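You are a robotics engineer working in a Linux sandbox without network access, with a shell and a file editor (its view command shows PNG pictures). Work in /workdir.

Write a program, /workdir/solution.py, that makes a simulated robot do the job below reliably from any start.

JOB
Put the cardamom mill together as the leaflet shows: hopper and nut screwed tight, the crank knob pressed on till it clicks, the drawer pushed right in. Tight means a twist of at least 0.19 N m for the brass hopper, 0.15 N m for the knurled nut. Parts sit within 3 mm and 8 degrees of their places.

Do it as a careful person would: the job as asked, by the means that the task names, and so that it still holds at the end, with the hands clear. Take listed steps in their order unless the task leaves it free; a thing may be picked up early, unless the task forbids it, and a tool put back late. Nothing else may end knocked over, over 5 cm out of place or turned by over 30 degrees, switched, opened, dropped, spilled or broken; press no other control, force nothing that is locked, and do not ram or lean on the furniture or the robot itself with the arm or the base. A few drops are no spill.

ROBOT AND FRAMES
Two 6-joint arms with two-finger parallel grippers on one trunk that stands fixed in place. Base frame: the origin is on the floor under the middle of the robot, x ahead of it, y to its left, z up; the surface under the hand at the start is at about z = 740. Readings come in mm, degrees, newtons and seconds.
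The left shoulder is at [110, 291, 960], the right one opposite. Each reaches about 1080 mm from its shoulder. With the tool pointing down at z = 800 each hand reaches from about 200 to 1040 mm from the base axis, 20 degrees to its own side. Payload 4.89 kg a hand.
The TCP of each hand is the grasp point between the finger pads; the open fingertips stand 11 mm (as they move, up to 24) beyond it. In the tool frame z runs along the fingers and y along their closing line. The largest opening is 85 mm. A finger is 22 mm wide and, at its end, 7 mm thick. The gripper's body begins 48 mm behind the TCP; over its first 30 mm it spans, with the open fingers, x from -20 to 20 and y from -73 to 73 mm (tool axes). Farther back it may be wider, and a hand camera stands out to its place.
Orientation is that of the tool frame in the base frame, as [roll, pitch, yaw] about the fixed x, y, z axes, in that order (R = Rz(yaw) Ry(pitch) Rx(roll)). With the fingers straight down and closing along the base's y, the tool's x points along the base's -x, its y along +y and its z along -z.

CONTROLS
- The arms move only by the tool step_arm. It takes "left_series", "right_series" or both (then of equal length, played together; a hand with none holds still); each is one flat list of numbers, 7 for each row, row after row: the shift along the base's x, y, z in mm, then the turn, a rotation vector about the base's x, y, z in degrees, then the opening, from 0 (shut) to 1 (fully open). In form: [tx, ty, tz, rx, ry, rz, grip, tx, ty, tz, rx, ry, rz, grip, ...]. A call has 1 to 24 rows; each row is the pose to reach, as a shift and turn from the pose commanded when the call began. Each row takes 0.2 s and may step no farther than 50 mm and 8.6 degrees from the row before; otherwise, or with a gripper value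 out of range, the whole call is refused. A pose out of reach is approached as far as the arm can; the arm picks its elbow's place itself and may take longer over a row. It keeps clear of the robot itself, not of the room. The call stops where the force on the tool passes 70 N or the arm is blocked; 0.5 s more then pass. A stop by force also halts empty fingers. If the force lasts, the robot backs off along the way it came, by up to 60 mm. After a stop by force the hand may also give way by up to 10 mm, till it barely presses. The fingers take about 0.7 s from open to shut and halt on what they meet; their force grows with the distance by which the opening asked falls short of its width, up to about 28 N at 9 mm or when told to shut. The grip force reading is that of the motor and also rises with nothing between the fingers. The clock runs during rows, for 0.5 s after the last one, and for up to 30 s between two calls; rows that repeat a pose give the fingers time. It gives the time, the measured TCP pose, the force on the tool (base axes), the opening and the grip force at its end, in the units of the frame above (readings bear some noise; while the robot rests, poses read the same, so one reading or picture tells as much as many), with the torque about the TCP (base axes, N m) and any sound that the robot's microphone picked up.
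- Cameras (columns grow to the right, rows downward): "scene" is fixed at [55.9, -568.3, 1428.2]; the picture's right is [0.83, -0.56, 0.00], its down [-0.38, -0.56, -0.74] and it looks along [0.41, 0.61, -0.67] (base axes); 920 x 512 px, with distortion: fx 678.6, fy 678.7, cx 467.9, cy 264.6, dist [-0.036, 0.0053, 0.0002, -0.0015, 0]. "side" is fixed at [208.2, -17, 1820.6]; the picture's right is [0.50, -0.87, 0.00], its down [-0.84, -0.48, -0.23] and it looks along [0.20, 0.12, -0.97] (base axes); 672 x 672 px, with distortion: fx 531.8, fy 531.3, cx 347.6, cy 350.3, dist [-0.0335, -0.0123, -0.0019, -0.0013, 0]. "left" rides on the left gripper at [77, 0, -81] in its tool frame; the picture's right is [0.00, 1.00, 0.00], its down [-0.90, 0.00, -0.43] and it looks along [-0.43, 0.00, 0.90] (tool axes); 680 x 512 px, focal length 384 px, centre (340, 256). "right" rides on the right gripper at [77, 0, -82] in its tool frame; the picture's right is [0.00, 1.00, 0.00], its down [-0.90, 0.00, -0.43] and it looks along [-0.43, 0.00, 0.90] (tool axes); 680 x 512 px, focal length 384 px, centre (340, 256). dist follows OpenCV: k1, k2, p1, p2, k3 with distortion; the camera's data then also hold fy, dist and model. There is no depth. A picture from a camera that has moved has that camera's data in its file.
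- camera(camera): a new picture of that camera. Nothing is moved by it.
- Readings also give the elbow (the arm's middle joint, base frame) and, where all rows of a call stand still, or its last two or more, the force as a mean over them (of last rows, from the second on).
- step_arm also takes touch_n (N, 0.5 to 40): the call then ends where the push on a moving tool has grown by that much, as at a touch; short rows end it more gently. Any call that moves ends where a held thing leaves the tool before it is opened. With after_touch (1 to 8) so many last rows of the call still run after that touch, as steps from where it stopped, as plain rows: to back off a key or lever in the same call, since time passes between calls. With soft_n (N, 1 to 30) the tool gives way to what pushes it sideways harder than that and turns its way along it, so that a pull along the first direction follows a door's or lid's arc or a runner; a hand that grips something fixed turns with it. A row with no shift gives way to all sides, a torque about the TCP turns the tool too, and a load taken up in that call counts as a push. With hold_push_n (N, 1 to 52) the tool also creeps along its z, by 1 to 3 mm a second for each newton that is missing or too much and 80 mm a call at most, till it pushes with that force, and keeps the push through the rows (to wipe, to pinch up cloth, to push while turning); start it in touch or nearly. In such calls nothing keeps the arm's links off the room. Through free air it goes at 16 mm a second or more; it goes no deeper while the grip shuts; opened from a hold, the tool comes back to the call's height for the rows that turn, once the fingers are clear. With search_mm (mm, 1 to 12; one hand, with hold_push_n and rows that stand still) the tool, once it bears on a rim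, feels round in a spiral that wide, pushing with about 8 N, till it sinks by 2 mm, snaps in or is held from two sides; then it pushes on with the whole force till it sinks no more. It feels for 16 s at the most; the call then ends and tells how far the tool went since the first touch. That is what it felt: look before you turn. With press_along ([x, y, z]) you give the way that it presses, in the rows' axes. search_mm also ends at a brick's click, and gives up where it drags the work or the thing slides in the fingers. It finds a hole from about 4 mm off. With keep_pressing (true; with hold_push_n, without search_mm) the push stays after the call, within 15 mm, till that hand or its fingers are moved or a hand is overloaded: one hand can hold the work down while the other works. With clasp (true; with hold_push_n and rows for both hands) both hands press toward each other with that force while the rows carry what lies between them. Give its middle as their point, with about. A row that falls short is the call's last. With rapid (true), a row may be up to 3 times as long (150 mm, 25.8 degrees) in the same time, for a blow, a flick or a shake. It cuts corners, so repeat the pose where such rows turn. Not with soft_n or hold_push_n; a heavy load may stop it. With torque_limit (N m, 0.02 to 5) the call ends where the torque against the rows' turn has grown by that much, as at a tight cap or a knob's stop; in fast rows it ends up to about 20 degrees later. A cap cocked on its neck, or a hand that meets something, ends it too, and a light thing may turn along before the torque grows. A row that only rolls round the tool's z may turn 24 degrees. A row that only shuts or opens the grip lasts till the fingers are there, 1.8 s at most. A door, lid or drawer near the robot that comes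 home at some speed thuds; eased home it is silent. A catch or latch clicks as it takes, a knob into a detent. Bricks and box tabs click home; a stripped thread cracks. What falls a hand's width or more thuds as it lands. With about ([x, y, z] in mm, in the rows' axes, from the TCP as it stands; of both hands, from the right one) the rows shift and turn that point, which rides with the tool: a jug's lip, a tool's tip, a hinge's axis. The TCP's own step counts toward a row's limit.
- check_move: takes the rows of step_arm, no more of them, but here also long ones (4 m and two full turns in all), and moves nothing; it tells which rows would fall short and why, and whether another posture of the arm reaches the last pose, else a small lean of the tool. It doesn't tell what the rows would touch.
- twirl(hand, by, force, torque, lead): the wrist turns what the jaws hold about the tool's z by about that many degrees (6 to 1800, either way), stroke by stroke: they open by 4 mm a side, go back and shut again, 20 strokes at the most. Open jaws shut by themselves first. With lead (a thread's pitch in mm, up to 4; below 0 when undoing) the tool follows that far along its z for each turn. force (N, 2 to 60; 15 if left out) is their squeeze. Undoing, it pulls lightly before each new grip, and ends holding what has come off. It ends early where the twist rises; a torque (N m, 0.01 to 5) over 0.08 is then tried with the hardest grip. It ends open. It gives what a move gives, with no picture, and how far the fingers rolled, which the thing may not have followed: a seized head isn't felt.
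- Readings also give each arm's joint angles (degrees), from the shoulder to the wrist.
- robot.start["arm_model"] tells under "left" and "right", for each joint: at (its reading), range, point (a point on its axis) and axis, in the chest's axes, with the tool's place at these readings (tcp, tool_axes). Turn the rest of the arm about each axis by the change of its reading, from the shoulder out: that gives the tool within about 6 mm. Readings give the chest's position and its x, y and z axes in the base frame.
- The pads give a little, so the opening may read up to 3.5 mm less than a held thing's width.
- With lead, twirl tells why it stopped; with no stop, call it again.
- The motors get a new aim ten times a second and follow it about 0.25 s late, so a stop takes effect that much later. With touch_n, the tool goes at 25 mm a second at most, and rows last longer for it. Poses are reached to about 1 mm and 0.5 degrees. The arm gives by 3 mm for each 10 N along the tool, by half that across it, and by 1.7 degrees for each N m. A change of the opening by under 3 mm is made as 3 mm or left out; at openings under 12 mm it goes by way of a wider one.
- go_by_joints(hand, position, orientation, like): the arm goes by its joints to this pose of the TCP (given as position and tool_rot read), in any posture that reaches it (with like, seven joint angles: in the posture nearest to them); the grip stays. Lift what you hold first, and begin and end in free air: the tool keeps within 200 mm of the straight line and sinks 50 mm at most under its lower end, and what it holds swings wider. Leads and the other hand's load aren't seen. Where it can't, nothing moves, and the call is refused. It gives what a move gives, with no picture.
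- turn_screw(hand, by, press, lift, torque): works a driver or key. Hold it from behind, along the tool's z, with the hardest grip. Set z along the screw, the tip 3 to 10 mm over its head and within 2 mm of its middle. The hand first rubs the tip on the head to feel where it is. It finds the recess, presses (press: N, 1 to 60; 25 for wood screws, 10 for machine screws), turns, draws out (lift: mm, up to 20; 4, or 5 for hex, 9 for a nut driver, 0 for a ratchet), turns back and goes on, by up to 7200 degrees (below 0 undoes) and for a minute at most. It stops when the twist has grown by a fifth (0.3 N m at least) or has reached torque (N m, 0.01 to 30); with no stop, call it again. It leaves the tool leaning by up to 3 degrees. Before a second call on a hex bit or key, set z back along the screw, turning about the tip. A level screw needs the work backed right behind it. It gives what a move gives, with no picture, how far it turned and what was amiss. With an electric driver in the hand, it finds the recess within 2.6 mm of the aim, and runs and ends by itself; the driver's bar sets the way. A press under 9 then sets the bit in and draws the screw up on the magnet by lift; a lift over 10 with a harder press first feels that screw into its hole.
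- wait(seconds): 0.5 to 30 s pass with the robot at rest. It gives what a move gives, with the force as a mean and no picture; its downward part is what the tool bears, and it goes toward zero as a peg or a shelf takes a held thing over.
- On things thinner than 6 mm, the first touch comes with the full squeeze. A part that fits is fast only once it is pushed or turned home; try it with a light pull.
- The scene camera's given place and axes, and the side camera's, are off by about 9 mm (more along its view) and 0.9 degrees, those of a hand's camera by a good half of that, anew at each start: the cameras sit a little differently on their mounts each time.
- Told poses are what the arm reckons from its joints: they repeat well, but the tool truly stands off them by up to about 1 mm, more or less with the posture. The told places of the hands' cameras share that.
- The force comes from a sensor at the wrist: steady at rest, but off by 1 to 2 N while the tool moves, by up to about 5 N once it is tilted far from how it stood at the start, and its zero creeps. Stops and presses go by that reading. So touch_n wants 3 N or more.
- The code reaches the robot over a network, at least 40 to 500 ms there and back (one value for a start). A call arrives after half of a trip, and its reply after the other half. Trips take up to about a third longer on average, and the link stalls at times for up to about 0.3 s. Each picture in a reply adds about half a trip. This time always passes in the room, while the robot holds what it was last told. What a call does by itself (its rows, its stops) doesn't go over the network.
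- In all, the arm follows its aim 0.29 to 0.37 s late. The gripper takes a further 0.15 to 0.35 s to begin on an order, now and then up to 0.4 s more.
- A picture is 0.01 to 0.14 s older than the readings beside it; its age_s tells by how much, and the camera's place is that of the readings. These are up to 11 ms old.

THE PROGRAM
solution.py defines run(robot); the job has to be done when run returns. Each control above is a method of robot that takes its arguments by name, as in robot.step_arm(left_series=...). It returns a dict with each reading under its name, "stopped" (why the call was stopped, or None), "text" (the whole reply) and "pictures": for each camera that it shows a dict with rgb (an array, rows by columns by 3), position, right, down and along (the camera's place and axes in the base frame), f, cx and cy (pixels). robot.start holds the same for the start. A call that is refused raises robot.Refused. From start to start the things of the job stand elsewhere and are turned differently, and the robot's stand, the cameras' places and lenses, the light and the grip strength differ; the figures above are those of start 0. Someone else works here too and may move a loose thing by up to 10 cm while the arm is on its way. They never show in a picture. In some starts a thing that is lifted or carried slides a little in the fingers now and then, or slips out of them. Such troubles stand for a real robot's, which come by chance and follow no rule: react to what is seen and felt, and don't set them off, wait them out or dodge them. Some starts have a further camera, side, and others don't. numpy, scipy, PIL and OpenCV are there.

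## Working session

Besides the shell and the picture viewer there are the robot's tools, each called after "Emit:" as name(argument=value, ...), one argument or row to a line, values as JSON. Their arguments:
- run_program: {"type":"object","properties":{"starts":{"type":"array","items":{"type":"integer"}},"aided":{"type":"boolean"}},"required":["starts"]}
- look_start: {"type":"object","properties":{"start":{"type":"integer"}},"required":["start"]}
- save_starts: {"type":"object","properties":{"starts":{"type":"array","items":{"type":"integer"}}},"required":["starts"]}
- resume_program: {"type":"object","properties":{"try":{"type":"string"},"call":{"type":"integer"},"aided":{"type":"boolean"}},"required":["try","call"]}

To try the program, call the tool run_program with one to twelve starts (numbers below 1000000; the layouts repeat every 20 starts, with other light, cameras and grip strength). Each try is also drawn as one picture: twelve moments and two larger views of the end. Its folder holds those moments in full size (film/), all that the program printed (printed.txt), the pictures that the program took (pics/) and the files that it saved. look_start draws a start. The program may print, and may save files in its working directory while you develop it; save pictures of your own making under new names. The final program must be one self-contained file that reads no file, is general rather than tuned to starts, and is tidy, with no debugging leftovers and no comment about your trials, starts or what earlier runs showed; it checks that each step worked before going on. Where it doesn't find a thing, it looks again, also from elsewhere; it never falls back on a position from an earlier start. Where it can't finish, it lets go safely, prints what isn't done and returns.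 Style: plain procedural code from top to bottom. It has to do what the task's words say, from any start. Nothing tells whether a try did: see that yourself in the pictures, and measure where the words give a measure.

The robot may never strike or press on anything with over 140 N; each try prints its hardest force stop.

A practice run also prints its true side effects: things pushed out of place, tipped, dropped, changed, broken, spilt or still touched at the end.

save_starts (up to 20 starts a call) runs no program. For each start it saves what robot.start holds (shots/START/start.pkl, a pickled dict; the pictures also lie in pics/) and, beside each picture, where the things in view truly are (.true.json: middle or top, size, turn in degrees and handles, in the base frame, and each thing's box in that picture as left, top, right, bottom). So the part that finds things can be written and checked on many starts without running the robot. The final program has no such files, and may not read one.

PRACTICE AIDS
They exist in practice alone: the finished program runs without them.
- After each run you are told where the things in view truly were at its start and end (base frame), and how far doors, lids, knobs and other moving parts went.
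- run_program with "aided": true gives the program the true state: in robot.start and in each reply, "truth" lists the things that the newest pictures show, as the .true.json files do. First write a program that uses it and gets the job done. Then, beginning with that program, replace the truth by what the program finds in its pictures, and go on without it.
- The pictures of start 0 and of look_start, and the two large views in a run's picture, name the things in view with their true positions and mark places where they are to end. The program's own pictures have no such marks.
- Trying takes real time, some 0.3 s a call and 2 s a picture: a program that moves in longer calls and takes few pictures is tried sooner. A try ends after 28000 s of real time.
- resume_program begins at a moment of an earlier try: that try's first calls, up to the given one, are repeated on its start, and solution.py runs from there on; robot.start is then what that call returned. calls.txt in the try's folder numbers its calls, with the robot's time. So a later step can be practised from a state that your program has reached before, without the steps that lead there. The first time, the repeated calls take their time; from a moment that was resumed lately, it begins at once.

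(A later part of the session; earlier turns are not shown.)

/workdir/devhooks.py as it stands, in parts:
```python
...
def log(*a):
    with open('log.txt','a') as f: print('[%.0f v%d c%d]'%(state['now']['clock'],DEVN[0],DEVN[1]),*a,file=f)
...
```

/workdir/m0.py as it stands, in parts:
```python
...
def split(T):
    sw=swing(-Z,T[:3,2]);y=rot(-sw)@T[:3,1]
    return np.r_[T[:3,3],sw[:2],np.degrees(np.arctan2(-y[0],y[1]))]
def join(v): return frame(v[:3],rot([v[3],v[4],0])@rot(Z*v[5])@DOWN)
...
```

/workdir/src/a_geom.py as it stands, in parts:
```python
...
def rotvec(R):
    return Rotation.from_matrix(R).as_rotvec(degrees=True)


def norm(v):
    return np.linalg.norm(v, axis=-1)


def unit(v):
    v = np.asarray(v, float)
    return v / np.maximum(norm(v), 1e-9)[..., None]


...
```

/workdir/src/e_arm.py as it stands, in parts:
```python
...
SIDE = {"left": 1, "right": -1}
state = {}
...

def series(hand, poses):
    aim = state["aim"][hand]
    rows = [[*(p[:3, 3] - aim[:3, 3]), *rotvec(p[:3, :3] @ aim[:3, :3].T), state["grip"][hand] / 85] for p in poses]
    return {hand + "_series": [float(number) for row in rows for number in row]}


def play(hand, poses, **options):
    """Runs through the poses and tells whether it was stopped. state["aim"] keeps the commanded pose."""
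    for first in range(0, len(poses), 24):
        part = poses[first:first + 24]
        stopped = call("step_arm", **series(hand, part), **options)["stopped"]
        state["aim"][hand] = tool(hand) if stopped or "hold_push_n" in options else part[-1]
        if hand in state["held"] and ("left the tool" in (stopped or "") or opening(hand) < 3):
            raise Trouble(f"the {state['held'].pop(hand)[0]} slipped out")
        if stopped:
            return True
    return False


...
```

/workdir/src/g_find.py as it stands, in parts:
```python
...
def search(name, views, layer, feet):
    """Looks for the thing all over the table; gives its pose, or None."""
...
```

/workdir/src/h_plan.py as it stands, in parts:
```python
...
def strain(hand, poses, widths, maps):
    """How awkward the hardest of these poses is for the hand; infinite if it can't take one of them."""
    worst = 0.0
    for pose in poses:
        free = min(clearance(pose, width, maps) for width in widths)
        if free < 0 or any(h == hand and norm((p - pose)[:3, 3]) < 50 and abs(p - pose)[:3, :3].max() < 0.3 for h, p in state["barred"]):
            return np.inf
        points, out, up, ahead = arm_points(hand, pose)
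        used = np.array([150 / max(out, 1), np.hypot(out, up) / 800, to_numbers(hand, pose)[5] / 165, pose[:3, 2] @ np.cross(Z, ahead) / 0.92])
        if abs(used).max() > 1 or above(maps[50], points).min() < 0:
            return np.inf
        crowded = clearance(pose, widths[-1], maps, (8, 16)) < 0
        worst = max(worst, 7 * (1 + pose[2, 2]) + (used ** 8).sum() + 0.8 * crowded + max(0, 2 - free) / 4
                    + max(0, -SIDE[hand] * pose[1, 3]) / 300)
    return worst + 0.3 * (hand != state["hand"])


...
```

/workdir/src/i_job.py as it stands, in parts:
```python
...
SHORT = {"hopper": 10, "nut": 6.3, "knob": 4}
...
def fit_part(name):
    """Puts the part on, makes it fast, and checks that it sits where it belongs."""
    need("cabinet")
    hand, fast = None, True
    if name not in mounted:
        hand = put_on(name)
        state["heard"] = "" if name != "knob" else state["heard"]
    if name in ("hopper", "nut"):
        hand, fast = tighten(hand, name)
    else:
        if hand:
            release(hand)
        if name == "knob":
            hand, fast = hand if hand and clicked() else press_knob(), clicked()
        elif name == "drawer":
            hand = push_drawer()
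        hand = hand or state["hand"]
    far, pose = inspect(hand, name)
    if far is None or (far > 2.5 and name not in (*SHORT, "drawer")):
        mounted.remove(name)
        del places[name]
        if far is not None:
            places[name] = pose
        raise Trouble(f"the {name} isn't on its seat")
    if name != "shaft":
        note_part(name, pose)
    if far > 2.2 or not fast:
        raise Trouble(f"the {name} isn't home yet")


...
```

```bash
cd /workdir && cat src/f_cal.py src/g_find.py devhooks.py build.py dev.py
```

```text
# ---------------------------------------------------------------- how the hand cameras truly sit

NOMINAL_MOUNT = frame([76.8, 0, -81.25], rot(Y * -25.5) @ rot(Z * 90))
OPEN_FINGERS = shape([], 0.7, [line for s in (1, -1) for line in (
    [(-10.6, 42.6 * s, -22), (-10.6, 42.6 * s, 6)], [(-5.5, 42.6 * s, 10.85), (7.5, 42.6 * s, 10.85)],
    [(11.55, 43.87 * s, -24), (11.55, 43.87 * s, 6)], [(11.55, 48.96 * s, -24), (11.55, 48.96 * s, 6)],
    [(11.55, 44.5 * s, -26.77), (11.55, 48.5 * s, -26.77)])])


def features(view):
    if "features" in view:
        return view["features"]
    grey = cv2.createCLAHE(2.0, (4, 4)).apply(cv2.cvtColor(view["picture"]["rgb"], cv2.COLOR_RGB2GRAY))
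    finder = cv2.SIFT_create(1200, contrastThreshold=0.02, enable_precise_upscale=True)
    spots, looks = finder.detectAndCompute(grey, (view["fingers"] > 0).astype(np.uint8))
    pixels = np.array([spot.pt for spot in spots])
    rays = unit(np.c_[(pixels - view["centre"]) / view["f"], np.ones(len(pixels))])
    view["features"] = rays, np.sqrt(looks / looks.sum(1, keepdims=True))
    return view["features"]


def matched_rays(views):
    found, matches = [features(view) for view in views], []
    for i, (rays_a, looks_a) in enumerate(found):
        for j, (rays_b, looks_b) in enumerate(found[:i]):
            alike = looks_a @ looks_b.T
            mate, best, index = alike.argmax(1), alike.max(1), np.arange(len(alike))
            mutual = alike.argmax(0)[mate] == index
            alike[index, mate] = 0
            ok = mutual & (1 - best < 0.7 * (1 - alike.max(1)))
            matches.append(np.c_[np.tile([i, j], (ok.sum(), 1)), rays_a[ok], rays_b[mate[ok]]])
    return np.vstack(matches)


def cross_rays(cameras, matches):
    """By how many pixels each pair of rays misses, and the point where they come closest."""
    first, second = cameras[matches[:, 0].astype(int)], cameras[matches[:, 1].astype(int)]
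    a = np.einsum("nij,nj->ni", first[:, :3, :3], matches[:, 2:5])
    b = np.einsum("nij,nj->ni", second[:, :3, :3], matches[:, 5:])
    between, normal = second[:, :3, 3] - first[:, :3, 3], np.cross(a, b)
    size = norm(normal) + 1e-6
    far_a, far_b = ((np.cross(between, ray) * normal).sum(1) / size ** 2 for ray in (b, a))
    return 384 * (between * normal).sum(1) / size / np.hypot(far_a, far_b), first[:, :3, 3] + a * far_a[:, None], size


def adjust_mount(views, matches, mount, slack):
    """The camera's place on the hand that makes the rays of all views meet."""
    def nudge(x):
        return frame(x[:3], rot(x[3:6]))

    def cameras(x):
        return np.array([view["tool"] @ nudge(x[6 * k + 6:]) for k, view in enumerate(views)]) @ nudge(x) @ mount

    x = np.zeros(6 + 6 * len(views))
    stiffness = 1 / np.r_[[slack] * 3, [0.5] * 3, ([0.2] * 3 + [0.04] * 3) * len(views)] ** 2
    miss, points, _ = cross_rays(cameras(x), matches)
    matches = matches[(abs(miss) < 30) & (points[:, 2] > 650) & (points[:, 2] < 1040)]
    for spread in (10, 5, 2.5, 1.2, 0.6, 0.5, 0.4):
        miss = cross_rays(cameras(x), matches)[0]
        J = np.array([cross_rays(cameras(x + 1e-4 * d), matches)[0] - miss for d in np.eye(len(x))]).T / 1e-4
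        weight = 1 / (1 + (miss / spread) ** 2) ** 2 / (3 * spread ** 2)
        x -= np.linalg.solve(J.T @ (J * weight[:, None]) + np.diag(stiffness), J.T @ (weight * miss) + stiffness * x)
    return nudge(x) @ mount


def calibrate(hand, views):
    """Finds the camera's place from the room and from the open fingers, and the table's grey."""
    matches = matched_rays(views)
    mount = adjust_mount(views, matches, NOMINAL_MOUNT, 8)
    steady = dict(views[0], image=np.mean([view["image"] for view in views], 0), camera=mount, fingers=views[0]["fingers"] + 1e4)
    pose, score = best_fit(OPEN_FINGERS, [shift(x, 0, z) for x in (-2, 0, 2) for z in (-2, 0, 2)], [steady],
                           slack=(3, 3, 3, 0.12, 0.12, 0.12), prior=np.eye(4), pivot=mount[:3, 3])
    if score > 0.7:
        mount = adjust_mount(views, matches, inv(pose) @ mount, 0.1)
    log('cal', hand, mount[:3, 3], 'fingers', pose[:3, 3], '%.2f' % score)  # DEV
    state["mount"][hand] = mount
    state["grey"][hand] = np.median([view["image"][:300:4, ::4] for view in views], axis=(0, 1, 2))
    for view in views:
        view.update(make_view(view["picture"], hand, view["tool"], 85))


def room_points(views):
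    miss, points, angle = cross_rays(np.array([view["camera"] for view in views]), matched_rays(views))
    return points[(abs(miss) < 1.5) & (angle > 0.15)]
# ---------------------------------------------------------------- finding things

TABLE = 740.0
CELL = 2.0
CORNER, SIZE = np.array([100.0, -750.0]), (750, 500)
FURNITURE = ("draining board", "bamboo board", "cabinet")
ROUND = ("cone burr", "ring burr", "hopper", "bearing ring", "lid", "washer", "nut", "knob")
SPIN = {"shaft": 180, "cone burr": 60, "ring burr": 180, "bearing ring": 180}
# For each thing: its colour (see colour), and the angles about its y at which it can come to rest.
LOOKS = {
    "draining board": ((0.17, -0.28, 0.15), [0]),
    "bamboo board": ((0.16, -0.27, 0.06), [0]),
    "cabinet": ((0.35, -0.19, -0.54), [0]),
    "drawer": ((0.29, -0.35, -0.60), [0, 11, -11, 180]),
    "hopper": ((0.35, -1.05, -0.66), [0, 11, 21, 90, 180]),
    "bearing ring": ((0.00, 0.06, -0.80), [0, 11, 21, 164, 180]),
    "lid": ((0.22, -0.27, -0.09), [0, 11, 21]),
    "ring burr": ((0.03, 0.01, 0.00), [0, 11, 21, 90]),
    "crank": ((0.87, 0.02, -0.78), [0, 10, -10, 170]),
    "knob": ((0.42, -0.29, -0.64), [0, 20, 68, 83, 100, 114, 180]),
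    "nut": ((0.25, -0.99, -0.21), [0, 24, 90, 180]),
    "cone burr": ((0.04, -0.05, -0.85), [0, 26, 99, 180]),
    "washer": ((0.00, 0.06, 0.26), [0, 24]),
    "shaft": ((0.16, -0.22, -0.25), [90]),
}
# What tells a thing's front from its back, and the ways in which the rest of it looks the same.
MARKS = {
    "cabinet": (shape([], 2, [[(-25, 45, 12), (25, 45, 12)], *([(x, -45, 14), (x, -45, 46)] for x in (-29, 29)),
                              *([(x, -43, 12), (x, -25, 12)] for x in (-29, 29))]), [np.eye(4), turn(Z, 180)]),
    "drawer": (shape(SHAPES["drawer"]["solids"][2:], 1.2),
               [np.eye(4), turn(Z, 180), shift(0, 0, 35) @ turn(X, 180), shift(0, 0, 35) @ turn(Y, 180)]),
}
SOCKET = shift(-42.5, 110, 10)


def cells(points):
    """Column and row of the points in a map of the table."""
    return np.clip(np.round((points[..., :2] - CORNER) / CELL), 0, np.array(SIZE[::-1]) - 1).astype(np.int32)


def all_but(*names):
    return {name: pose for name, pose in places.items() if name not in names}


def height_map(things):
    heights = np.full(SIZE, TABLE, np.float32)
    hulls = [apply(pose, hull) for name, pose in things.items() for hull in SHAPES[name]["hulls"]]
    for hull in sorted(hulls, key=lambda hull: hull[:, 2].max()):
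        cv2.fillConvexPoly(heights, cv2.convexHull(cells(hull)), float(hull[:, 2].max()))
    return heights


def above(heights, points):
    """How far the points lie above the map."""
    index = cells(points)
    return points[..., 2] - heights[index[..., 1], index[..., 0]]


def edge_layers(views):
    """A function that gives, for a height, how clearly all views show an edge of each of 8 directions at each cell."""
    level, fields = TABLE + 25, []
    grid = np.dstack([*np.meshgrid(*(CORNER[k] + np.arange(SIZE[1 - k] * 2) * CELL / 2 for k in (0, 1))), np.full((SIZE[0] * 2, SIZE[1] * 2), level)])
    for view in views:
        eye, pixels = view["camera"][:3, 3], project(view, grid).astype(np.float32)
        free = cv2.erode((view["fingers"] > 0).astype(np.uint8), np.ones((9, 9)), borderValue=0)
        seen = cv2.remap(free, pixels, None, cv2.INTER_NEAREST) * np.clip(1.2 - norm(grid[..., :2] - eye[:2]) / (eye[2] - level), 0, 0.6)
        flat = np.sqrt(cv2.remap(view["image"], pixels, None, cv2.INTER_LINEAR) + 6)
        gx, gy = cv2.Sobel(flat, -1, 1, 0) / 8, cv2.Sobel(flat, -1, 0, 1) / 8
        tensor = cv2.GaussianBlur(np.dstack([(gx * gx - gy * gy).sum(2), 2 * (gx * gy).sum(2), (gx * gx + gy * gy).sum(2)]), (0, 0), 0.9)
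        field = np.dstack([tensor[..., :2] / (tensor[..., 2:] + 0.04) * seen[..., None], seen]).astype(np.float32)
        fields.append((eye, field[::2, ::2].copy()))
    angles = np.arange(8) * np.pi / 4

    @functools.cache
    def layer(height):
        total = 0
        for eye, field in fields:
            scale = (eye[2] - height) / (eye[2] - level)
            warp = np.c_[np.eye(2) * scale, (eye[:2] - CORNER) / CELL * (1 - scale)]
            total = total + cv2.warpAffine(field, warp, SIZE[::-1])
        mean = total[..., :2] / (total[..., 2:] + 0.3) * 100
        return np.ascontiguousarray((mean @ [np.cos(angles), np.sin(angles)]).transpose(2, 0, 1), np.int8)
    return layer


def candidates(name, rest, layer, feet, count):
    """The poses at which the edges of a thing, resting so and seen from above, match best."""
    model, R = SHAPES[name], rot(Y * rest)
    base = frame(R=R) @ frame(-model["middle"])
    base[2, 3] -= apply(base, model["corners"])[:, 2].min()
    points, tangents = outline_points(model, apply(inv(base), Z * 5000))
    points, tangents = apply(base, points), tangents @ R.T
    top = ~hidden(model, base, points, Z * 5000) & (abs(tangents[:, 2]) < 0.8)
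    chosen = np.random.default_rng(0).permutation(np.flatnonzero(top))[:70]
    points, normals = points[chosen], np.arctan2(tangents[chosen, 1], tangents[chosen, 0]) + np.pi / 2
    swept = min(model["reach"], 100) * (abs(np.sin(np.radians(rest))) if name in ROUND else 1)
    rim = int(norm(points[:, :2]).max() / CELL) + 1 if name not in FURNITURE else 90
    rows, columns = SIZE[0] - 2 * rim, SIZE[1] - 2 * rim
    best, which, poses = np.full((rows, columns), -9999, np.int16), np.zeros((rows, columns), np.int16), []
    for yaw in np.linspace(0, 360, int(swept * 1.7) + 1, endpoint=False):
        offsets = np.round(points @ rot(Z * yaw)[:2].T / CELL).astype(int) + rim
        directions = np.round((normals + np.radians(yaw)) * 8 / np.pi).astype(int) % 8
        for foot in feet:
            total = np.zeros((rows, columns), np.int16)
            for (i, j), direction, height in zip(offsets, directions, np.round((points[:, 2] + foot) / 3) * 3):
                total += layer(height)[direction, j:j + rows, i:i + columns]
            which[total > best] = len(poses)
            np.maximum(best, total, out=best)
            poses.append(shift(0, 0, foot) @ turn(Z, yaw) @ base)
    found = []
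    for _ in range(count):
        j, i = np.unravel_index(best.argmax(), best.shape)
        found.append(shift(*(CORNER + CELL * np.array([i + rim, j + rim]))) @ poses[which[j, i]])
        best[max(0, j - 4):j + 5, max(0, i - 4):i + 5] = -9999
    return found


def seeing(views, pose, model, most=6):
    """The views that show the thing best."""
    points = apply(pose, model["inside"][:20])
    worth = [in_sight(view, points).mean() / norm(view["camera"][:3, 3] - points[0]) for view in views]
    return [views[k] for k in np.argsort(worth)[::-1][:most] if worth[k] > 0]


def colour(name, pose, views):
    """The thing's redness, blueness and brightness, as logarithms of its ratio to the table's grey."""
    points, shades = apply(pose, SHAPES[name]["inside"]), []
    for view in views:
        shown = points[in_sight(view, points)]
        if len(shown) > 20:
            r, g, b = np.log(np.maximum(sample(view["image"], project(view, shown)[None])[0], 0) + 4).T - np.log(view["grey"] + 4)[:, None]
            shades.append(np.median([r - g, b - g, g], axis=1))
    return np.median(shades, axis=0) if shades else np.full(3, 9.0)


def unlikeness(name, pose, views):
    return norm((colour(name, pose, views) - LOOKS[name][0]) / [0.12, 0.2, 0.35])


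def neighbours(name, pose):
    """The other things, held ones too, that are near enough to hide some of this one."""
    things = {**places, **{part: tool(hand) @ held for hand, (part, held) in state["held"].items()}}
    return [(SHAPES[other], at) for other, at in things.items()
            if other not in (name, "leaflet", *FURNITURE[:2]) and norm((at - pose)[:2, 3]) < 100]


def scan(name, poses, views, **options):
    """Tries many poses briefly, then fits the likeliest ones well."""
    tries = sorted((fit(SHAPES[name], pose, views[:3], spreads=(2.5, 1.5, 1), **options) for pose in poses), key=lambda result: -result[1])
    return best_fit(SHAPES[name], [pose for pose, _ in tries[:3]], views, spreads=(2, 1.5, 1, 1, 0.8, 0.8), **options)


def fit_turns(name, pose, views, **options):
    """Fits a thing at all the turns at which it looks much the same."""
    if name not in MARKS:
        return scan(name, [pose @ turn(Z, angle) for angle in range(0, SPIN.get(name, 1), 12)], views, **options)
    marks, flips = MARKS[name]
    results = [fit(SHAPES[name], pose @ flip, views, **options) for flip in flips]
    merits = [score + fit(marks, at, views, (0.4, 0.4, 0.4, 0.1, 0.1, 0.1), (1, 0.8), [(SHAPES[name], at)])[1] - tilt(at) / 2000
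              for at, score in results]
    log('flips', name, np.array(merits))  # DEV
    return results[np.argmax(merits)]


def search(name, views, layer, feet):
    """Looks for the thing all over the table; gives its pose, or None."""
    model, heights, found = SHAPES[name], height_map(all_but(name)), []
    slack = (5, 5, 1, 0.1, 0.1, 5) if name in FURNITURE else (4, 4, 3, 10, 10, 10)
    poses = [pose for rest in LOOKS[name][1] for pose in candidates(name, rest, layer, feet, 6)]
    if name == "shaft" and "draining board" in places:
        poses += [places["draining board"] @ SOCKET @ turn(axis, angle) for axis in (X, Y) for angle in (-3, 0, 3)]
    for pose in poses:
        near = seeing(views, pose, model)
        unlike = unlikeness(name, pose, near)
        if unlike < 3.5 and np.mean(above(heights, apply(pose, model["inside"])) > -2) > 0.6:
            pose, score = fit(model, pose, near, slack)
            edges = np.mean([len(visible_edges(model, pose, view)[0]) for view in near]) / len(model["corners"])
            afloat = max(0, above(heights, apply(pose, model["corners"])).min() - 4)
            found.append(((score - 0.2) * edges ** 0.35 * np.exp(-(unlike / 4) ** 2 - afloat / 10), pose))
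    if not found:
        return None
    pose = max(found, key=lambda entry: entry[0])[1]
    pose, score = fit_turns(name, pose, seeing(views, pose, model, 12 if name in MARKS else 6), slack=slack)
    log('search', name, ps(pose), '%.2f' % score, np.sort([f[0] for f in found])[::-1][:5], colour(name, pose, seeing(views, pose, model)))  # DEV
    if name in FURNITURE:
        pose = frame([*pose[:2, 3], TABLE], rot(Z * heading(pose[:3, 0])))
    return pose if score > 0.38 else None


def find_leaflet(points):
    """Takes the sloping plane that holds most of the high points for the leaflet, and notes the room it may fill."""
    points = points[above(height_map(places), points) > 25]
    if len(points) < 10:
        return
    a, b, c = points[np.random.default_rng(0).integers(len(points), size=(3, 2000))]
    normals = unit(np.cross(b - a, c - a))
    on = (abs(normals @ points.T - (normals * a).sum(1)[:, None]) < 4) & (abs(abs(normals[:, 2:]) - 0.45) < 0.15)
    points = points[on[on.sum(1).argmax()]]
    if len(points) < 10:
        return
    middle = points.mean(0)
    normal = np.linalg.svd(points - middle, full_matrices=False)[2][2]
    back = -unit(normal * [1, 1, 0]) * np.sign(normal[2])
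    slope, along = abs(normal[2]) / norm(normal[:2]), np.cross(back, Z)
    left, right = np.sort((points - middle) @ along)[[1, -2]]
    places["leaflet"] = frame(middle - (back * slope + Z) * (middle[2] - TABLE), np.c_[along, back, Z])
    ends = min(left, right - 425), max(right, left + 425)
    SHAPES["leaflet"] = dict(hulls=[np.array([(x, y, z + 10) for x in ends for y in (z * slope - 3, 200)]) for z in range(0, 270, 10)])
    log('leaflet', len(points), ps(places["leaflet"]), slope, ends)  # DEV
import pickle, time, os, json
np.set_printoptions(precision=2,suppress=True,linewidth=250)
DEVN=[0,0,0];DEVT=time.process_time()
def dev_saw(hand,picture,view):
    DEVN[0]+=1;view['n']=DEVN[0]
    d=dict(f=picture['f'],cx=picture['cx'],cy=picture['cy'],jpg=cv2.imencode('.png',picture['rgb'])[1],tool=view['tool'],hand=hand,opening=opening(hand),mount=state['mount'][hand],held=dict(state['held']),clock=state['now']['clock'],tag=state.get('tag'),grey=state['grey'].get(hand),places=dict(places),mounted=list(mounted),leaflet=SHAPES.get('leaflet'))
    pickle.dump(d,open(f'v{DEVN[0]:03d}_{hand}_{state.get("tag")}.pkl','wb'))
def log(*a):
    with open('log.txt','a') as f: print('[%.0f v%d c%d]'%(state['now']['clock'],DEVN[0],DEVN[1]),*a,file=f)
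def stage(t): state['tag']=t.replace(' ','_');log('==',t,'cpu %.0f'%(time.process_time()-DEVT))
def ps(T): return f"{T[:3,3]} yaw {heading(T[:3,0]):.1f} tilt {T[:2,2]*57.3}"
def dev_call(control,arguments,reply):
    DEVN[1]+=1
    extra=[l[:200] for l in reply['text'].split('\n') if l and not l.startswith(('clock','left_','right_','chest','right joints','left joints','stopped','fingers rolled','strokes'))]
    s=reply['stopped']
    if extra or (s and 'touch_n' not in arguments) or (s and 'touch' not in s): log('   call',control,s,extra)
def dev_steps(steps): return steps
def dev_done(steps): pass
def dev_fail():
    DEVN[2]+=1
    return 8*(DEVN[2]>=MAXFAIL)
MAXFAIL=6
import sys,glob,re
head='import functools\nimport itertools\n\nimport cv2\nimport numpy as np\nfrom scipy.spatial.transform import Rotation\n\n'
parts=[open(f).read() for f in sorted(glob.glob('src/*.py'))]
s=head+'\n\n'.join(parts)
if sys.argv[1:]==['final']:
    s=open('doc.txt').read()+''.join(l for l in s.splitlines(True) if not l.rstrip().endswith('# DEV'))
else:
    s+='\n\n'+open('devhooks.py').read()+'\n'+''.join(open(f).read() for f in sys.argv[1:])
open('solution.py','w').write(s)
import glob,pickle,os,time,json,functools,itertools
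import numpy as np, cv2
from scipy.spatial.transform import Rotation
from scipy.ndimage import maximum_filter1d
from geo import tile
from tru import truth
np.set_printoptions(precision=2,suppress=True,linewidth=200)
for f in sorted(glob.glob('/workdir/src/*.py')): exec(compile(open(f).read(),f,'exec'))
NAMES={'cabinet':'mill cabinet','shaft':'mill shaft','cone burr':'cone burr','ring burr':'ring burr','hopper':'brass hopper','bearing ring':'bearing ring','lid':'hopper lid','crank':'crank arm','washer':'thick washer','nut':'knurled nut','knob':'crank knob','drawer':'mill drawer','draining board':'draining board','bamboo board':'bamboo board'}
QUIET=[0]
state.update(held={},grey={},mill={},barred=[],heard='',hand='right',surveys=0,mount=dict.fromkeys(HANDS,NOMINAL_MOUNT))
def stage(t): pass
def log(*a):
    if not QUIET[0]: print(*a)
def ps(T): return f"{T[:3,3]} yaw {heading(T[:3,0]):.1f} tilt {T[:2,2]*57.3}"
def views(d,pat='*',nums=None):
    out=[]
    for f in sorted(glob.glob(f'{d}/v*{pat}*.pkl')):
        n=int(os.path.basename(f)[1:4])
        if nums is not None and n not in nums: continue
        v=pickle.load(open(f,'rb'));v['rgb']=cv2.imdecode(v['jpg'],1);state['mount'][v['hand']]=v['mount'];state['grey'][v['hand']]=v.get('grey')
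        out.append(dict(make_view(v,v['hand'],v['tool'],v['opening']),rgb=v['rgb'],n=n,hand=v['hand'],tag=v['tag'],held=v['held'],opening=v['opening'],clock=v['clock'],places=v.get('places'),mounted=v.get('mounted'),leaflet=v.get('leaflet')))
    return out
def overlay(v,items,c=None,half=None,n=440,dots=True):
    m,T=items[0]
    if c is None: c=apply(T,m['middle'])
    if half is None: half=m['reach']*1.05
    C=v['camera'];a=unit(c-C[:3,3]);r=unit(np.cross(C[:3,1],a))*-1;d=np.cross(a,r)
    g=np.linspace(-half,half,n);P=c+g[None,:,None]*r+g[:,None,None]*d
    uv=project(v,P).astype(np.float32)
    im=cv2.remap(v['rgb'],uv[...,0],uv[...,1],cv2.INTER_CUBIC)
    im=(255*(im/255.)**0.75).astype(np.uint8)
    if dots:
      for k,(m,T) in enumerate(items):
        p,t=visible_edges(m,T,v,[x for j,x in enumerate(items) if j!=k]);w=apply(T,p)-C[:3,3]
        w=w*(norm(c-C[:3,3])/(w@a))[:,None]
        for x,y in zip((w@r+half)/(2*half)*(n-1),(w@d+half)/(2*half)*(n-1)):
            cv2.circle(im,(int(round(x*8)),int(round(y*8))),8,[(0,255,0),(255,0,255),(0,255,255),(255,255,0)][k%4],-1,cv2.LINE_AA,3)
    return im
```

```bash
cd /workdir && ls runs | tail -5; grep -n -A6 "check " runs/026_start0/log.txt | cut -c1-400 | head -50; tail -30 runs/026_start0/calls.txt | cut -c1-200
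```

```text
025_start116
025_start117
025_start118
025_start119
026_start0
117:[488 v50 c112] check left hand would fall short: row 17, 18, 19 (row 17: joint 6 at its end (1 is at the shoulder); short by 9.0 mm and 114.0 degrees; another posture of the arm reaches the last pose)
118-[488 v50 c112] TROUBLE crank the left arm can't get there
119-[494 v50 c113] == crank pick cpu 52
120-[507 v52 c116] close crank [ 345.74 -241.57  743.03] yaw 46.8 tilt [ -0.42 -12.3 ] 0.70 unlike 1.3
121-[507 v52 c116] route crank left True pick [ 348.21 -244.46  769.77    4.97    6.33  -76.9 ] place [482.31  96.59 925.49 -10.    -0.08 -70.9 ] 0.25
122-[513 v53 c118] close crank [ 345.8  -241.5   743.09] yaw 46.9 tilt [ -0.23 -12.46] 0.73 unlike 1.4
123-[520 v53 c120] gripped crank 20.0 off [-0.07  0.06 -0.49] F [ 0.1 -0.5  0. ]
--
193:[958 v77 c207] check right hand would fall short: row 15, 16, 17, 18, 19 (row 15: joint 6 at its end (1 is at the shoulder); short by 8.0 mm and 56.0 degrees; another posture of the arm reaches the last pose)
194-[958 v77 c207] TROUBLE drawer the right arm can't get there
195-[958 v77 c207] == drawer pick cpu 69
196:[958 v77 c207] check right hand would fall short: row 16, 17, 18, 19 (row 16: joint 6 at its end (1 is at the shoulder); short by 7.0 mm and 49.0 degrees; another posture of the arm reaches the last pose)
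197-[958 v77 c207] TROUBLE drawer the right arm can't get there
198-[958 v77 c207] == drawer pick cpu 69
199:[958 v77 c207] check right hand would fall short: row 15, 16, 17, 18, 19 (row 15: joint 6 at its end (1 is at the shoulder); short by 8.0 mm and 56.0 degrees; another posture of the arm reaches the last pose)
200-[958 v77 c207] TROUBLE drawer the right arm can't get there
201-[958 v77 c207] == drawer pick cpu 70
202:[958 v77 c207] check right hand would fall short: row 16, 17, 18, 19 (row 16: joint 6 at its end (1 is at the shoulder); short by 8.0 mm and 51.0 degrees; another posture of the arm reaches the last pose)
203-[958 v77 c207] TROUBLE drawer the right arm can't get there
204-[958 v77 c207] == drawer pick cpu 70
205:[958 v77 c207] check right hand would fall short: row 16, 17, 18, 19 (row 16: joint 6 at its end (1 is at the shoulder); short by 7.0 mm and 49.0 degrees; another posture of the arm reaches the last pose)
206-[958 v77 c207] TROUBLE drawer the right arm can't get there
339 910.0 s step_arm
340 910.5 s check_move
341 913.1 s step_arm
342 913.6 s camera
343 914.4 s check_move
344 916.6 s step_arm
345 917.1 s camera
346 920.3 s step_arm
347 920.8 s check_move
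348 924.0 s step_arm
349 926.9 s step_arm
350 928.6 s step_arm
351 934.5 s step_arm
352 938.5 s step_arm
353 940.2 s step_arm
354 942.1 s step_arm
355 942.6 s check_move
356 945.2 s step_arm
357 945.7 s camera
358 946.5 s check_move
359 948.4 s step_arm
360 948.9 s camera
361 950.6 s check_move
362 955.9 s step_arm
363 958.5 s step_arm
364 959.0 s check_move
365 959.7 s check_move
366 960.3 s check_move
367 961.0 s check_move
368 961.7 s check_move
```

```bash
cd /workdir && python3 - <<'E'
import re
p='src/e_arm.py';s=open(p).read()
old=s[s.index('def series(hand, poses):'):s.index('def play(')]
new='''def series(hand, poses):
    """The poses as rows. A turn is counted on past a half turn, so that it keeps its sense."""
    aim, rows, turned = state["aim"][hand], [], np.zeros(3)
    for pose in poses:
        vector = rotvec(pose[:3, :3] @ aim[:3, :3].T)
        turned = min((vector + k * unit(vector) for k in (0, -360, 360)), key=lambda other: norm(other - turned))
        rows += [*(pose[:3, 3] - aim[:3, 3]), *turned, state["grip"][hand] / 85]
    return {hand + "_series": [float(number) for number in rows]}


'''
s=s.replace(old,new);open(p,'w').write(s)
p='src/i_job.py';s=open(p).read()
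s=s.replace('''    if far is None or (far > 2.5 and name not in (*SHORT, "drawer")):''','''    seated = far is not None and far < {"washer": 4.5, "drawer": 2.2}.get(name, 3)
    if far is None or not (seated or name in (*SHORT, "drawer")):''')
s=s.replace("    if far > 2.2 or not fast:","    if not (seated and fast):")
open(p,'w').write(s)
p='src/h_plan.py';s=open(p).read()
s=s.replace("max(0, -SIDE[hand] * pose[1, 3]) / 300","max(0, -SIDE[hand] * pose[1, 3]) / 220")
open(p,'w').write(s)
p='devhooks.py';s=open(p).read()
s=s.replace("'fingers rolled','strokes'))]","'fingers rolled','strokes','the commanded pose now'))]")
open(p,'w').write(s)
E
grep -n "   call" runs/026_start0/log.txt | cut -c1-260 | head -20; ls runs/026_start0 | grep -v "^v" ; ls shots | head -30
```

```text
33:[148 v18 c30]    call step_arm stopped in row 12 (left hand): the force on the tool changed by as much as was asked; the commanded pose now lies on the row's line, as far along as the tool got []
78:[323 v36 c77]    call step_arm stopped in row 23 (left hand): the force on the tool changed by as much as was asked; the commanded pose now lies on the row's line, as far along as the tool got []
81:[379 v36 c79]    call twirl the twist at the wrist rose to the torque asked for []
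96:[429 v42 c94]    call step_arm stopped in row 4 (left hand): the force on the tool changed by as much as was asked; the commanded pose now lies on the row's line, as far along as the tool got []
111:[478 v48 c108]    call step_arm stopped in row 22 (left hand): the force on the tool changed by as much as was asked; the commanded pose now lies on the row's line, as far along as the tool got []
129:[534 v54 c124]    call step_arm stopped in row 15 (left hand): the force on the tool changed by as much as was asked; the commanded pose now lies on the row's line, as far along as the tool got []
157:[632 v66 c153]    call step_arm stopped in row 6 (right hand): the force on the tool changed by as much as was asked; the commanded pose now lies on the row's line, as far along as the tool got []
163:[813 v67 c163]    call twirl the twist at the wrist rose to the torque asked for []
177:[879 v73 c181]    call step_arm stopped in row 12 (right hand): the force on the tool changed by as much as was asked; the commanded pose now lies on the row's line, as far along as the tool got []
180:[901 v73 c188]    call step_arm stopped in row 8 (left hand): the force on the tool changed by as much as was asked; the commanded pose now lies on the row's line, as far along as the tool got []
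181:[906 v73 c191]    call step_arm None ['heard: snap']
calls.txt
film
film.png
log.txt
pics
printed.txt
solution.py
0
1
10
11
12
13
14
15
16
17
18
19
2
3
4
5
6
7
8
9
```

View /workdir/start0/pics/000_scene.png

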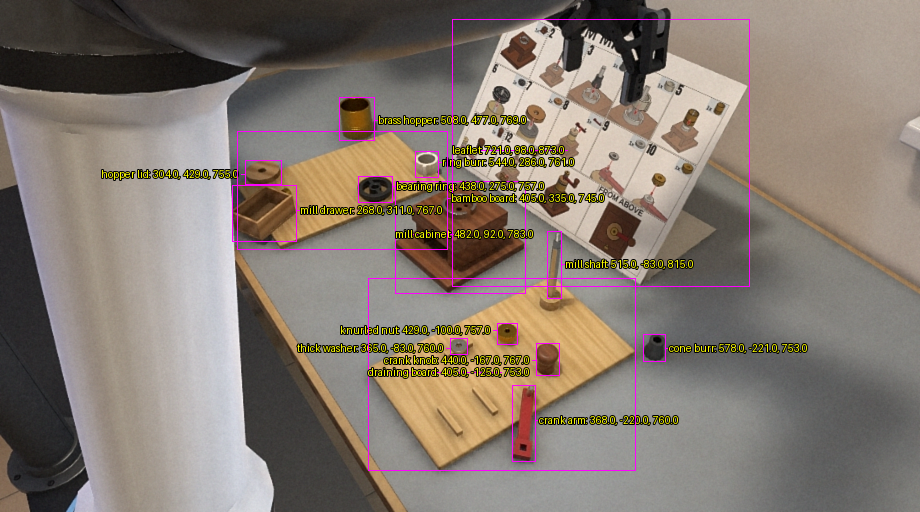

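View /workdir/start0/pics/000_side.png

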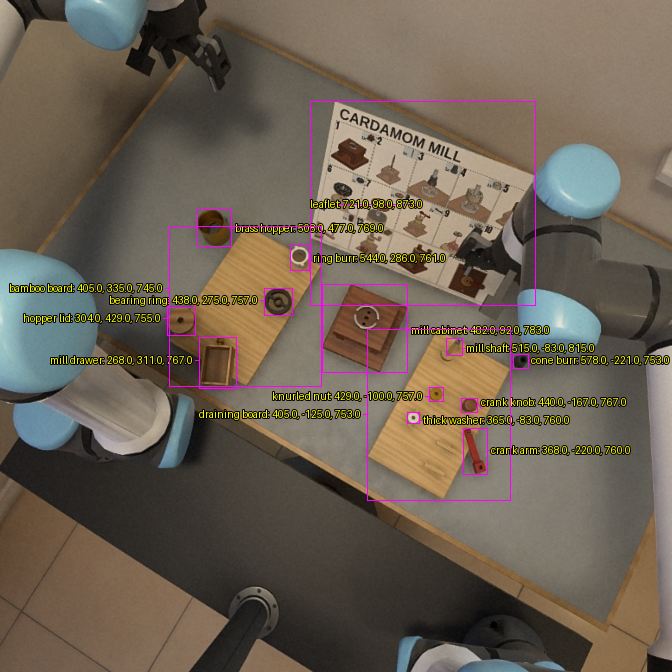

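```bash
cd /workdir && sed -i "s/if extra or (s and 'touch_n' not in arguments) or (s and 'touch' not in s): log/if extra or (s and 'changed by as much as was asked' not in s): log/" devhooks.py && cat > sumlog.py <<'E'
"""usage: sumlog.py dir... : compact summary of the logs"""
import sys,re
for d in sys.argv[1:]:
    L=open(d+'/log.txt').read().splitlines()
    print('#####',d,L[-1][:20])
    out=[];pecks=0;cur=''
    for l in L:
        m=re.match(r'\[(\d+) v(\d+) c(\d+)\] (.*)',l)
        if not m: continue
        t,v,c,r=m.groups();w=r.split()
        if w[0]=='==':
            if w[1]=='survey': out.append(f'\n  <survey {t}>')
            elif 'pick' in w: out.append(f'\n  {t} v{v} {w[1]}:')
            elif 'turn' in w or w[1]=='cabinet': out.append(f'\n  {t} v{v} {w[1]}:')
        elif w[0]=='route': out.append(('L' if 'left' in r else 'R')+('' if 'True' in r else '(stage)'))
        elif w[0]=='close': out.append('c'+w[-3][1:])
        elif w[0]=='held': out.append('h'+'/'.join(x[1:] for x in re.findall(r'\] (\d\.\d\d)',r)))
        elif w[0]=='peck': out.append('z'+re.search(r'z (\S+)',r).group(1))
        elif w[0]=='inspect': out.append('far'+w[-3]+'('+w[-1][1:]+')')
        elif w[0]=='TROUBLE': out.append(f'\n   !!! {t} v{v} '+r[8:])
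        elif w[0]=='call' and 'twist at the wrist rose' not in r: out.append('{'+r.strip()[5:150]+'}')
        elif w[0] in('touched','slide','pushed','check','shift'): out.append('{'+r[:130]+'}')
        elif w[0]=='crank' and w[1]=='off': out.append('off'+w[-1])
    print(' '.join(out))
E
python3 sumlog.py runs/026_start0 | cut -c1-200 | head -24; python3 build.py && python3 -c "import solution"
```

```text
##### runs/026_start0 [958 v77 c207] TROUB

  <survey 0> 
  66 v12 cabinet: 
  111 v14 shaft: c.73 L c.52 h.65/.66 {step_arm stopped in row 12 (left hand): the force on the tool changed by as much as was asked; the commanded pose now lies on the row's line, as } z56.5 far0.2(.
  159 v20 cone: c.58 R c.52 h.52/.52 z102.1 far1.0(.52) 
  218 v26 ring: c.73 L c.75 h.58/.59 z107.2 far0.5(.65) 
  278 v32 hopper: c.71 L c.66 h.54/.54 {step_arm stopped in row 23 (left hand): the force on the tool changed by as much as was asked; the commanded pose now lies on the row's line, as } z83.0 far0.5(
  388 v38 bearing: c.69 L c.71 h.66/.66 {step_arm stopped in row 4 (left hand): the force on the tool changed by as much as was asked; the commanded pose now lies on the row's line, as f} z128.7 far0.
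  439 v44 lid: c.80 L c.76 h.76/.78 {step_arm stopped in row 22 (left hand): the force on the tool changed by as much as was asked; the commanded pose now lies on the row's line, as } z142.9 far0.6(.8
  488 v50 crank: {check left hand would fall short: row 17, 18, 19 (row 17: joint 6 at its end (1 is at the shoulder); short by 9.0 mm and 114.0 deg} 
   !!! 488 v50 crank the left arm can't get there 
  494 v50 crank: c.70 L c.73 h.71/.71 {step_arm stopped in row 15 (left hand): the force on the tool changed by as much as was asked; the commanded pose now lies on the row's line, as } z161.3 far1.0(
  544 v56 washer: c.62 L c.78 h.81/.81 z175.6 far1.9(.73) 
  591 v62 nut: c.58 R c.59 h.57/.61 {step_arm stopped in row 6 (right hand): the force on the tool changed by as much as was asked; the commanded pose now lies on the row's line, as } z181.9 far-0.1(.
  834 v69 knob: c.72 R c.71 h.47/.45 {step_arm stopped in row 12 (right hand): the force on the tool changed by as much as was asked; the commanded pose now lies on the row's line, as} z165.8 {step_ar
  917 v75 crank: off-170.9 off0.1 
  948 v77 drawer: {check right hand would fall short: row 15, 16, 17, 18, 19 (row 15: joint 6 at its end (1 is at the shoulder); short by 8.0 mm and } 
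   !!! 958 v77 drawer the right arm can't get there 
  958 v77 drawer: {check right hand would fall short: row 16, 17, 18, 19 (row 16: joint 6 at its end (1 is at the shoulder); short by 7.0 mm and 49.0} 
   !!! 958 v77 drawer the right arm can't get there 
  958 v77 drawer: {check right hand would fall short: row 15, 16, 17, 18, 19 (row 15: joint 6 at its end (1 is at the shoulder); short by 8.0 mm and } 
   !!! 958 v77 drawer the right arm can't get there 
  958 v77 drawer: {check right hand would fall short: row 16, 17, 18, 19 (row 16: joint 6 at its end (1 is at the shoulder); short by 8.0 mm and 51.0} 
```

Emit:
run_program(
  starts=[20,22,23],
)

```text
start 20: the program ran to its end; ended at 1096 s after 500 calls; force stops 0; side effects: none; picture: runs/027_start20/film.png
truly, at the start (base frame, mm): mill cabinet middle [482.0, 92.0, 783.0], turned -84.0 degrees; mill shaft middle [515.0, -83.0, 815.0], turned -90.0 degrees; cone burr middle [578.0, -221.0, 753.0], turned -50.0 degrees; ring burr middle [544.0, 286.0, 761.0], turned -132.0 degrees; bearing ring middle [438.0, 275.0, 757.0], turned -95.0 degrees; hopper lid middle [304.0, 429.0, 755.0], turned -54.0 degrees; crank arm middle [368.0, -220.0, 760.0], turned 47.0 degrees; thick washer middle [365.0, -83.0, 760.0], turned -90.0 degrees; mill drawer middle [268.0, 311.0, 767.0], turned 116.0 degrees; brass hopper middle [508.0, 477.0, 769.0], turned -60.0 degrees; knurled nut middle [429.0, -100.0, 757.0], turned 13.0 degrees; crank knob middle [440.0, -167.0, 767.0], turned 90.0 degrees; leaflet middle [721.0, 98.0, 873.0], turned -83.0 degrees; draining board middle [405.0, -125.0, 753.0], turned -90.0 degrees; bamboo board middle [405.0, 335.0, 745.0], turned -90.0 degrees
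truly, at the end (base frame, mm): mill cabinet middle [482.0, 92.0, 783.0], turned -98.0 degrees; mill shaft middle [482.0, 91.0, 861.0], turned 76.0 degrees; cone burr middle [482.0, 92.0, 829.0], turned 143.0 degrees; ring burr middle [482.0, 92.0, 827.0], turned 82.0 degrees; bearing ring middle [483.0, 92.0, 875.0], turned -97.0 degrees; hopper lid middle [482.0, 92.0, 887.0], turned 16.0 degrees; crank arm middle [478.0, 57.0, 912.0], turned -97.0 degrees; thick washer middle [483.0, 91.0, 914.0], turned 127.0 degrees; mill drawer middle [467.0, 94.0, 771.0], turned -97.0 degrees; brass hopper middle [482.0, 92.0, 845.0], turned -20.0 degrees; knurled nut middle [482.0, 91.0, 923.0], turned -83.0 degrees; crank knob middle [474.0, 21.0, 923.0], turned 44.0 degrees; bamboo board middle [405.0, 335.0, 745.0], turned -90.0 degrees
hopper: the cabinet isn't where it was
knob: the knob isn't home yet
drawer: the right arm can't get there
The mill is put together.

start 22: the program ran to its end; ended at 1065 s after 489 calls; force stops 0; side effects: none; picture: runs/027_start22/film.png
truly, at the start (base frame, mm): mill cabinet middle [535.0, 23.0, 783.0], turned 10.0 degrees; mill shaft middle [550.0, -148.0, 815.0], turned -93.0 degrees; cone burr middle [416.0, -297.0, 751.0], turned 172.0 degrees; ring burr middle [556.0, 267.0, 761.0], turned -165.0 degrees; bearing ring middle [404.0, 233.0, 757.0], turned -78.0 degrees; hopper lid middle [407.0, 431.0, 745.0], turned -5.0 degrees; crank arm middle [614.0, -249.0, 757.0], turned -51.0 degrees; thick washer middle [400.0, -140.0, 760.0], turned -93.0 degrees; mill drawer middle [326.0, 363.0, 767.0], turned 1.0 degrees; brass hopper middle [565.0, 396.0, 776.0], turned -20.0 degrees; knurled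 nut middle [452.0, -144.0, 757.0], turned -137.0 degrees; crank knob middle [471.0, -228.0, 767.0], turned 87.0 degrees; bamboo board middle [455.0, 285.0, 745.0], turned -90.0 degrees; draining board middle [438.0, -184.0, 753.0], turned -93.0 degrees; leaflet middle [787.0, 45.0, 873.0], turned -89.0 degrees
truly, at the end (base frame, mm): mill cabinet middle [535.0, 26.0, 783.0], turned 7.0 degrees; mill shaft middle [536.0, 26.0, 861.0], turned -177.0 degrees; cone burr middle [536.0, 26.0, 829.0], turned -173.0 degrees; ring burr middle [536.0, 25.0, 827.0], turned -171.0 degrees; bearing ring middle [536.0, 26.0, 875.0], turned -173.0 degrees; hopper lid middle [536.0, 26.0, 887.0], turned -4.0 degrees; crank arm middle [571.0, 32.0, 911.0], turned 10.0 degrees; thick washer middle [537.0, 27.0, 914.0], turned -166.0 degrees; mill drawer middle [536.0, 11.0, 771.0], turned 7.0 degrees; brass hopper middle [535.0, 26.0, 845.0], turned 21.0 degrees; knurled nut middle [537.0, 26.0, 923.0], turned -176.0 degrees; crank knob middle [606.0, 39.0, 922.0], turned -50.0 degrees; bamboo board middle [455.0, 285.0, 745.0], turned -90.0 degrees; draining board middle [438.0, -184.0, 753.0], turned -93.0 degrees
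crank: the crank isn't where it was
The mill is put together.

start 23: the program ran to its end; ended at 1373 s after 622 calls; force stops 0; side effects: none; picture: runs/027_start23/film.png
truly, at the start (base frame, mm): mill cabinet middle [677.0, -21.0, 783.0], turned 67.0 degrees; mill shaft middle [715.0, -183.0, 815.0], turned -90.0 degrees; cone burr middle [705.0, -352.0, 753.0], turned 105.0 degrees; ring burr middle [714.0, 188.0, 761.0], turned -88.0 degrees; bearing ring middle [642.0, 213.0, 757.0], turned 7.0 degrees; hopper lid middle [607.0, 314.0, 755.0], turned -13.0 degrees; crank arm middle [515.0, -324.0, 752.0], turned 1.0 degrees; thick washer middle [565.0, -183.0, 760.0], turned -90.0 degrees; mill drawer middle [487.0, 222.0, 767.0], turned 151.0 degrees; brass hopper middle [712.0, 281.0, 779.0], turned 92.0 degrees; knurled nut middle [566.0, -251.0, 757.0], turned -50.0 degrees; crank knob middle [643.0, -321.0, 758.0], turned -86.0 degrees; draining board middle [605.0, -225.0, 753.0], turned -90.0 degrees; bamboo board middle [608.0, 233.0, 745.0], turned -88.0 degrees
truly, at the end (base frame, mm): mill cabinet middle [715.0, 37.0, 783.0], turned 61.0 degrees; mill shaft middle [715.0, 39.0, 861.0], turned 80.0 degrees; cone burr middle [716.0, 38.0, 829.0], turned 140.0 degrees; ring burr middle [715.0, 36.0, 827.0], turned -120.0 degrees; bearing ring middle [715.0, 38.0, 875.0], turned 63.0 degrees; hopper lid middle [715.0, 39.0, 887.0], turned 137.0 degrees; crank arm middle [717.0, 74.0, 911.0], turned 87.0 degrees; thick washer middle [715.0, 40.0, 914.0], turned -56.0 degrees; mill drawer middle [487.0, 222.0, 767.0], turned 151.0 degrees; brass hopper middle [715.0, 37.0, 845.0], turned 153.0 degrees; knurled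 nut middle [715.0, 41.0, 923.0], turned 1.0 degrees; crank knob middle [719.0, 111.0, 921.0], turned -28.0 degrees; bamboo board middle [608.0, 233.0, 745.0], turned -88.0 degrees; draining board middle [605.0, -225.0, 753.0], turned -90.0 degrees
cabinet: the cabinet isn't where it was
lid: the lid slipped out
knob: the cabinet isn't where it was
knob: the knob isn't where it was
knob: the cabinet isn't where it was
knob: the knob isn't home yet
Not done: knob, crank's direction, drawer
```

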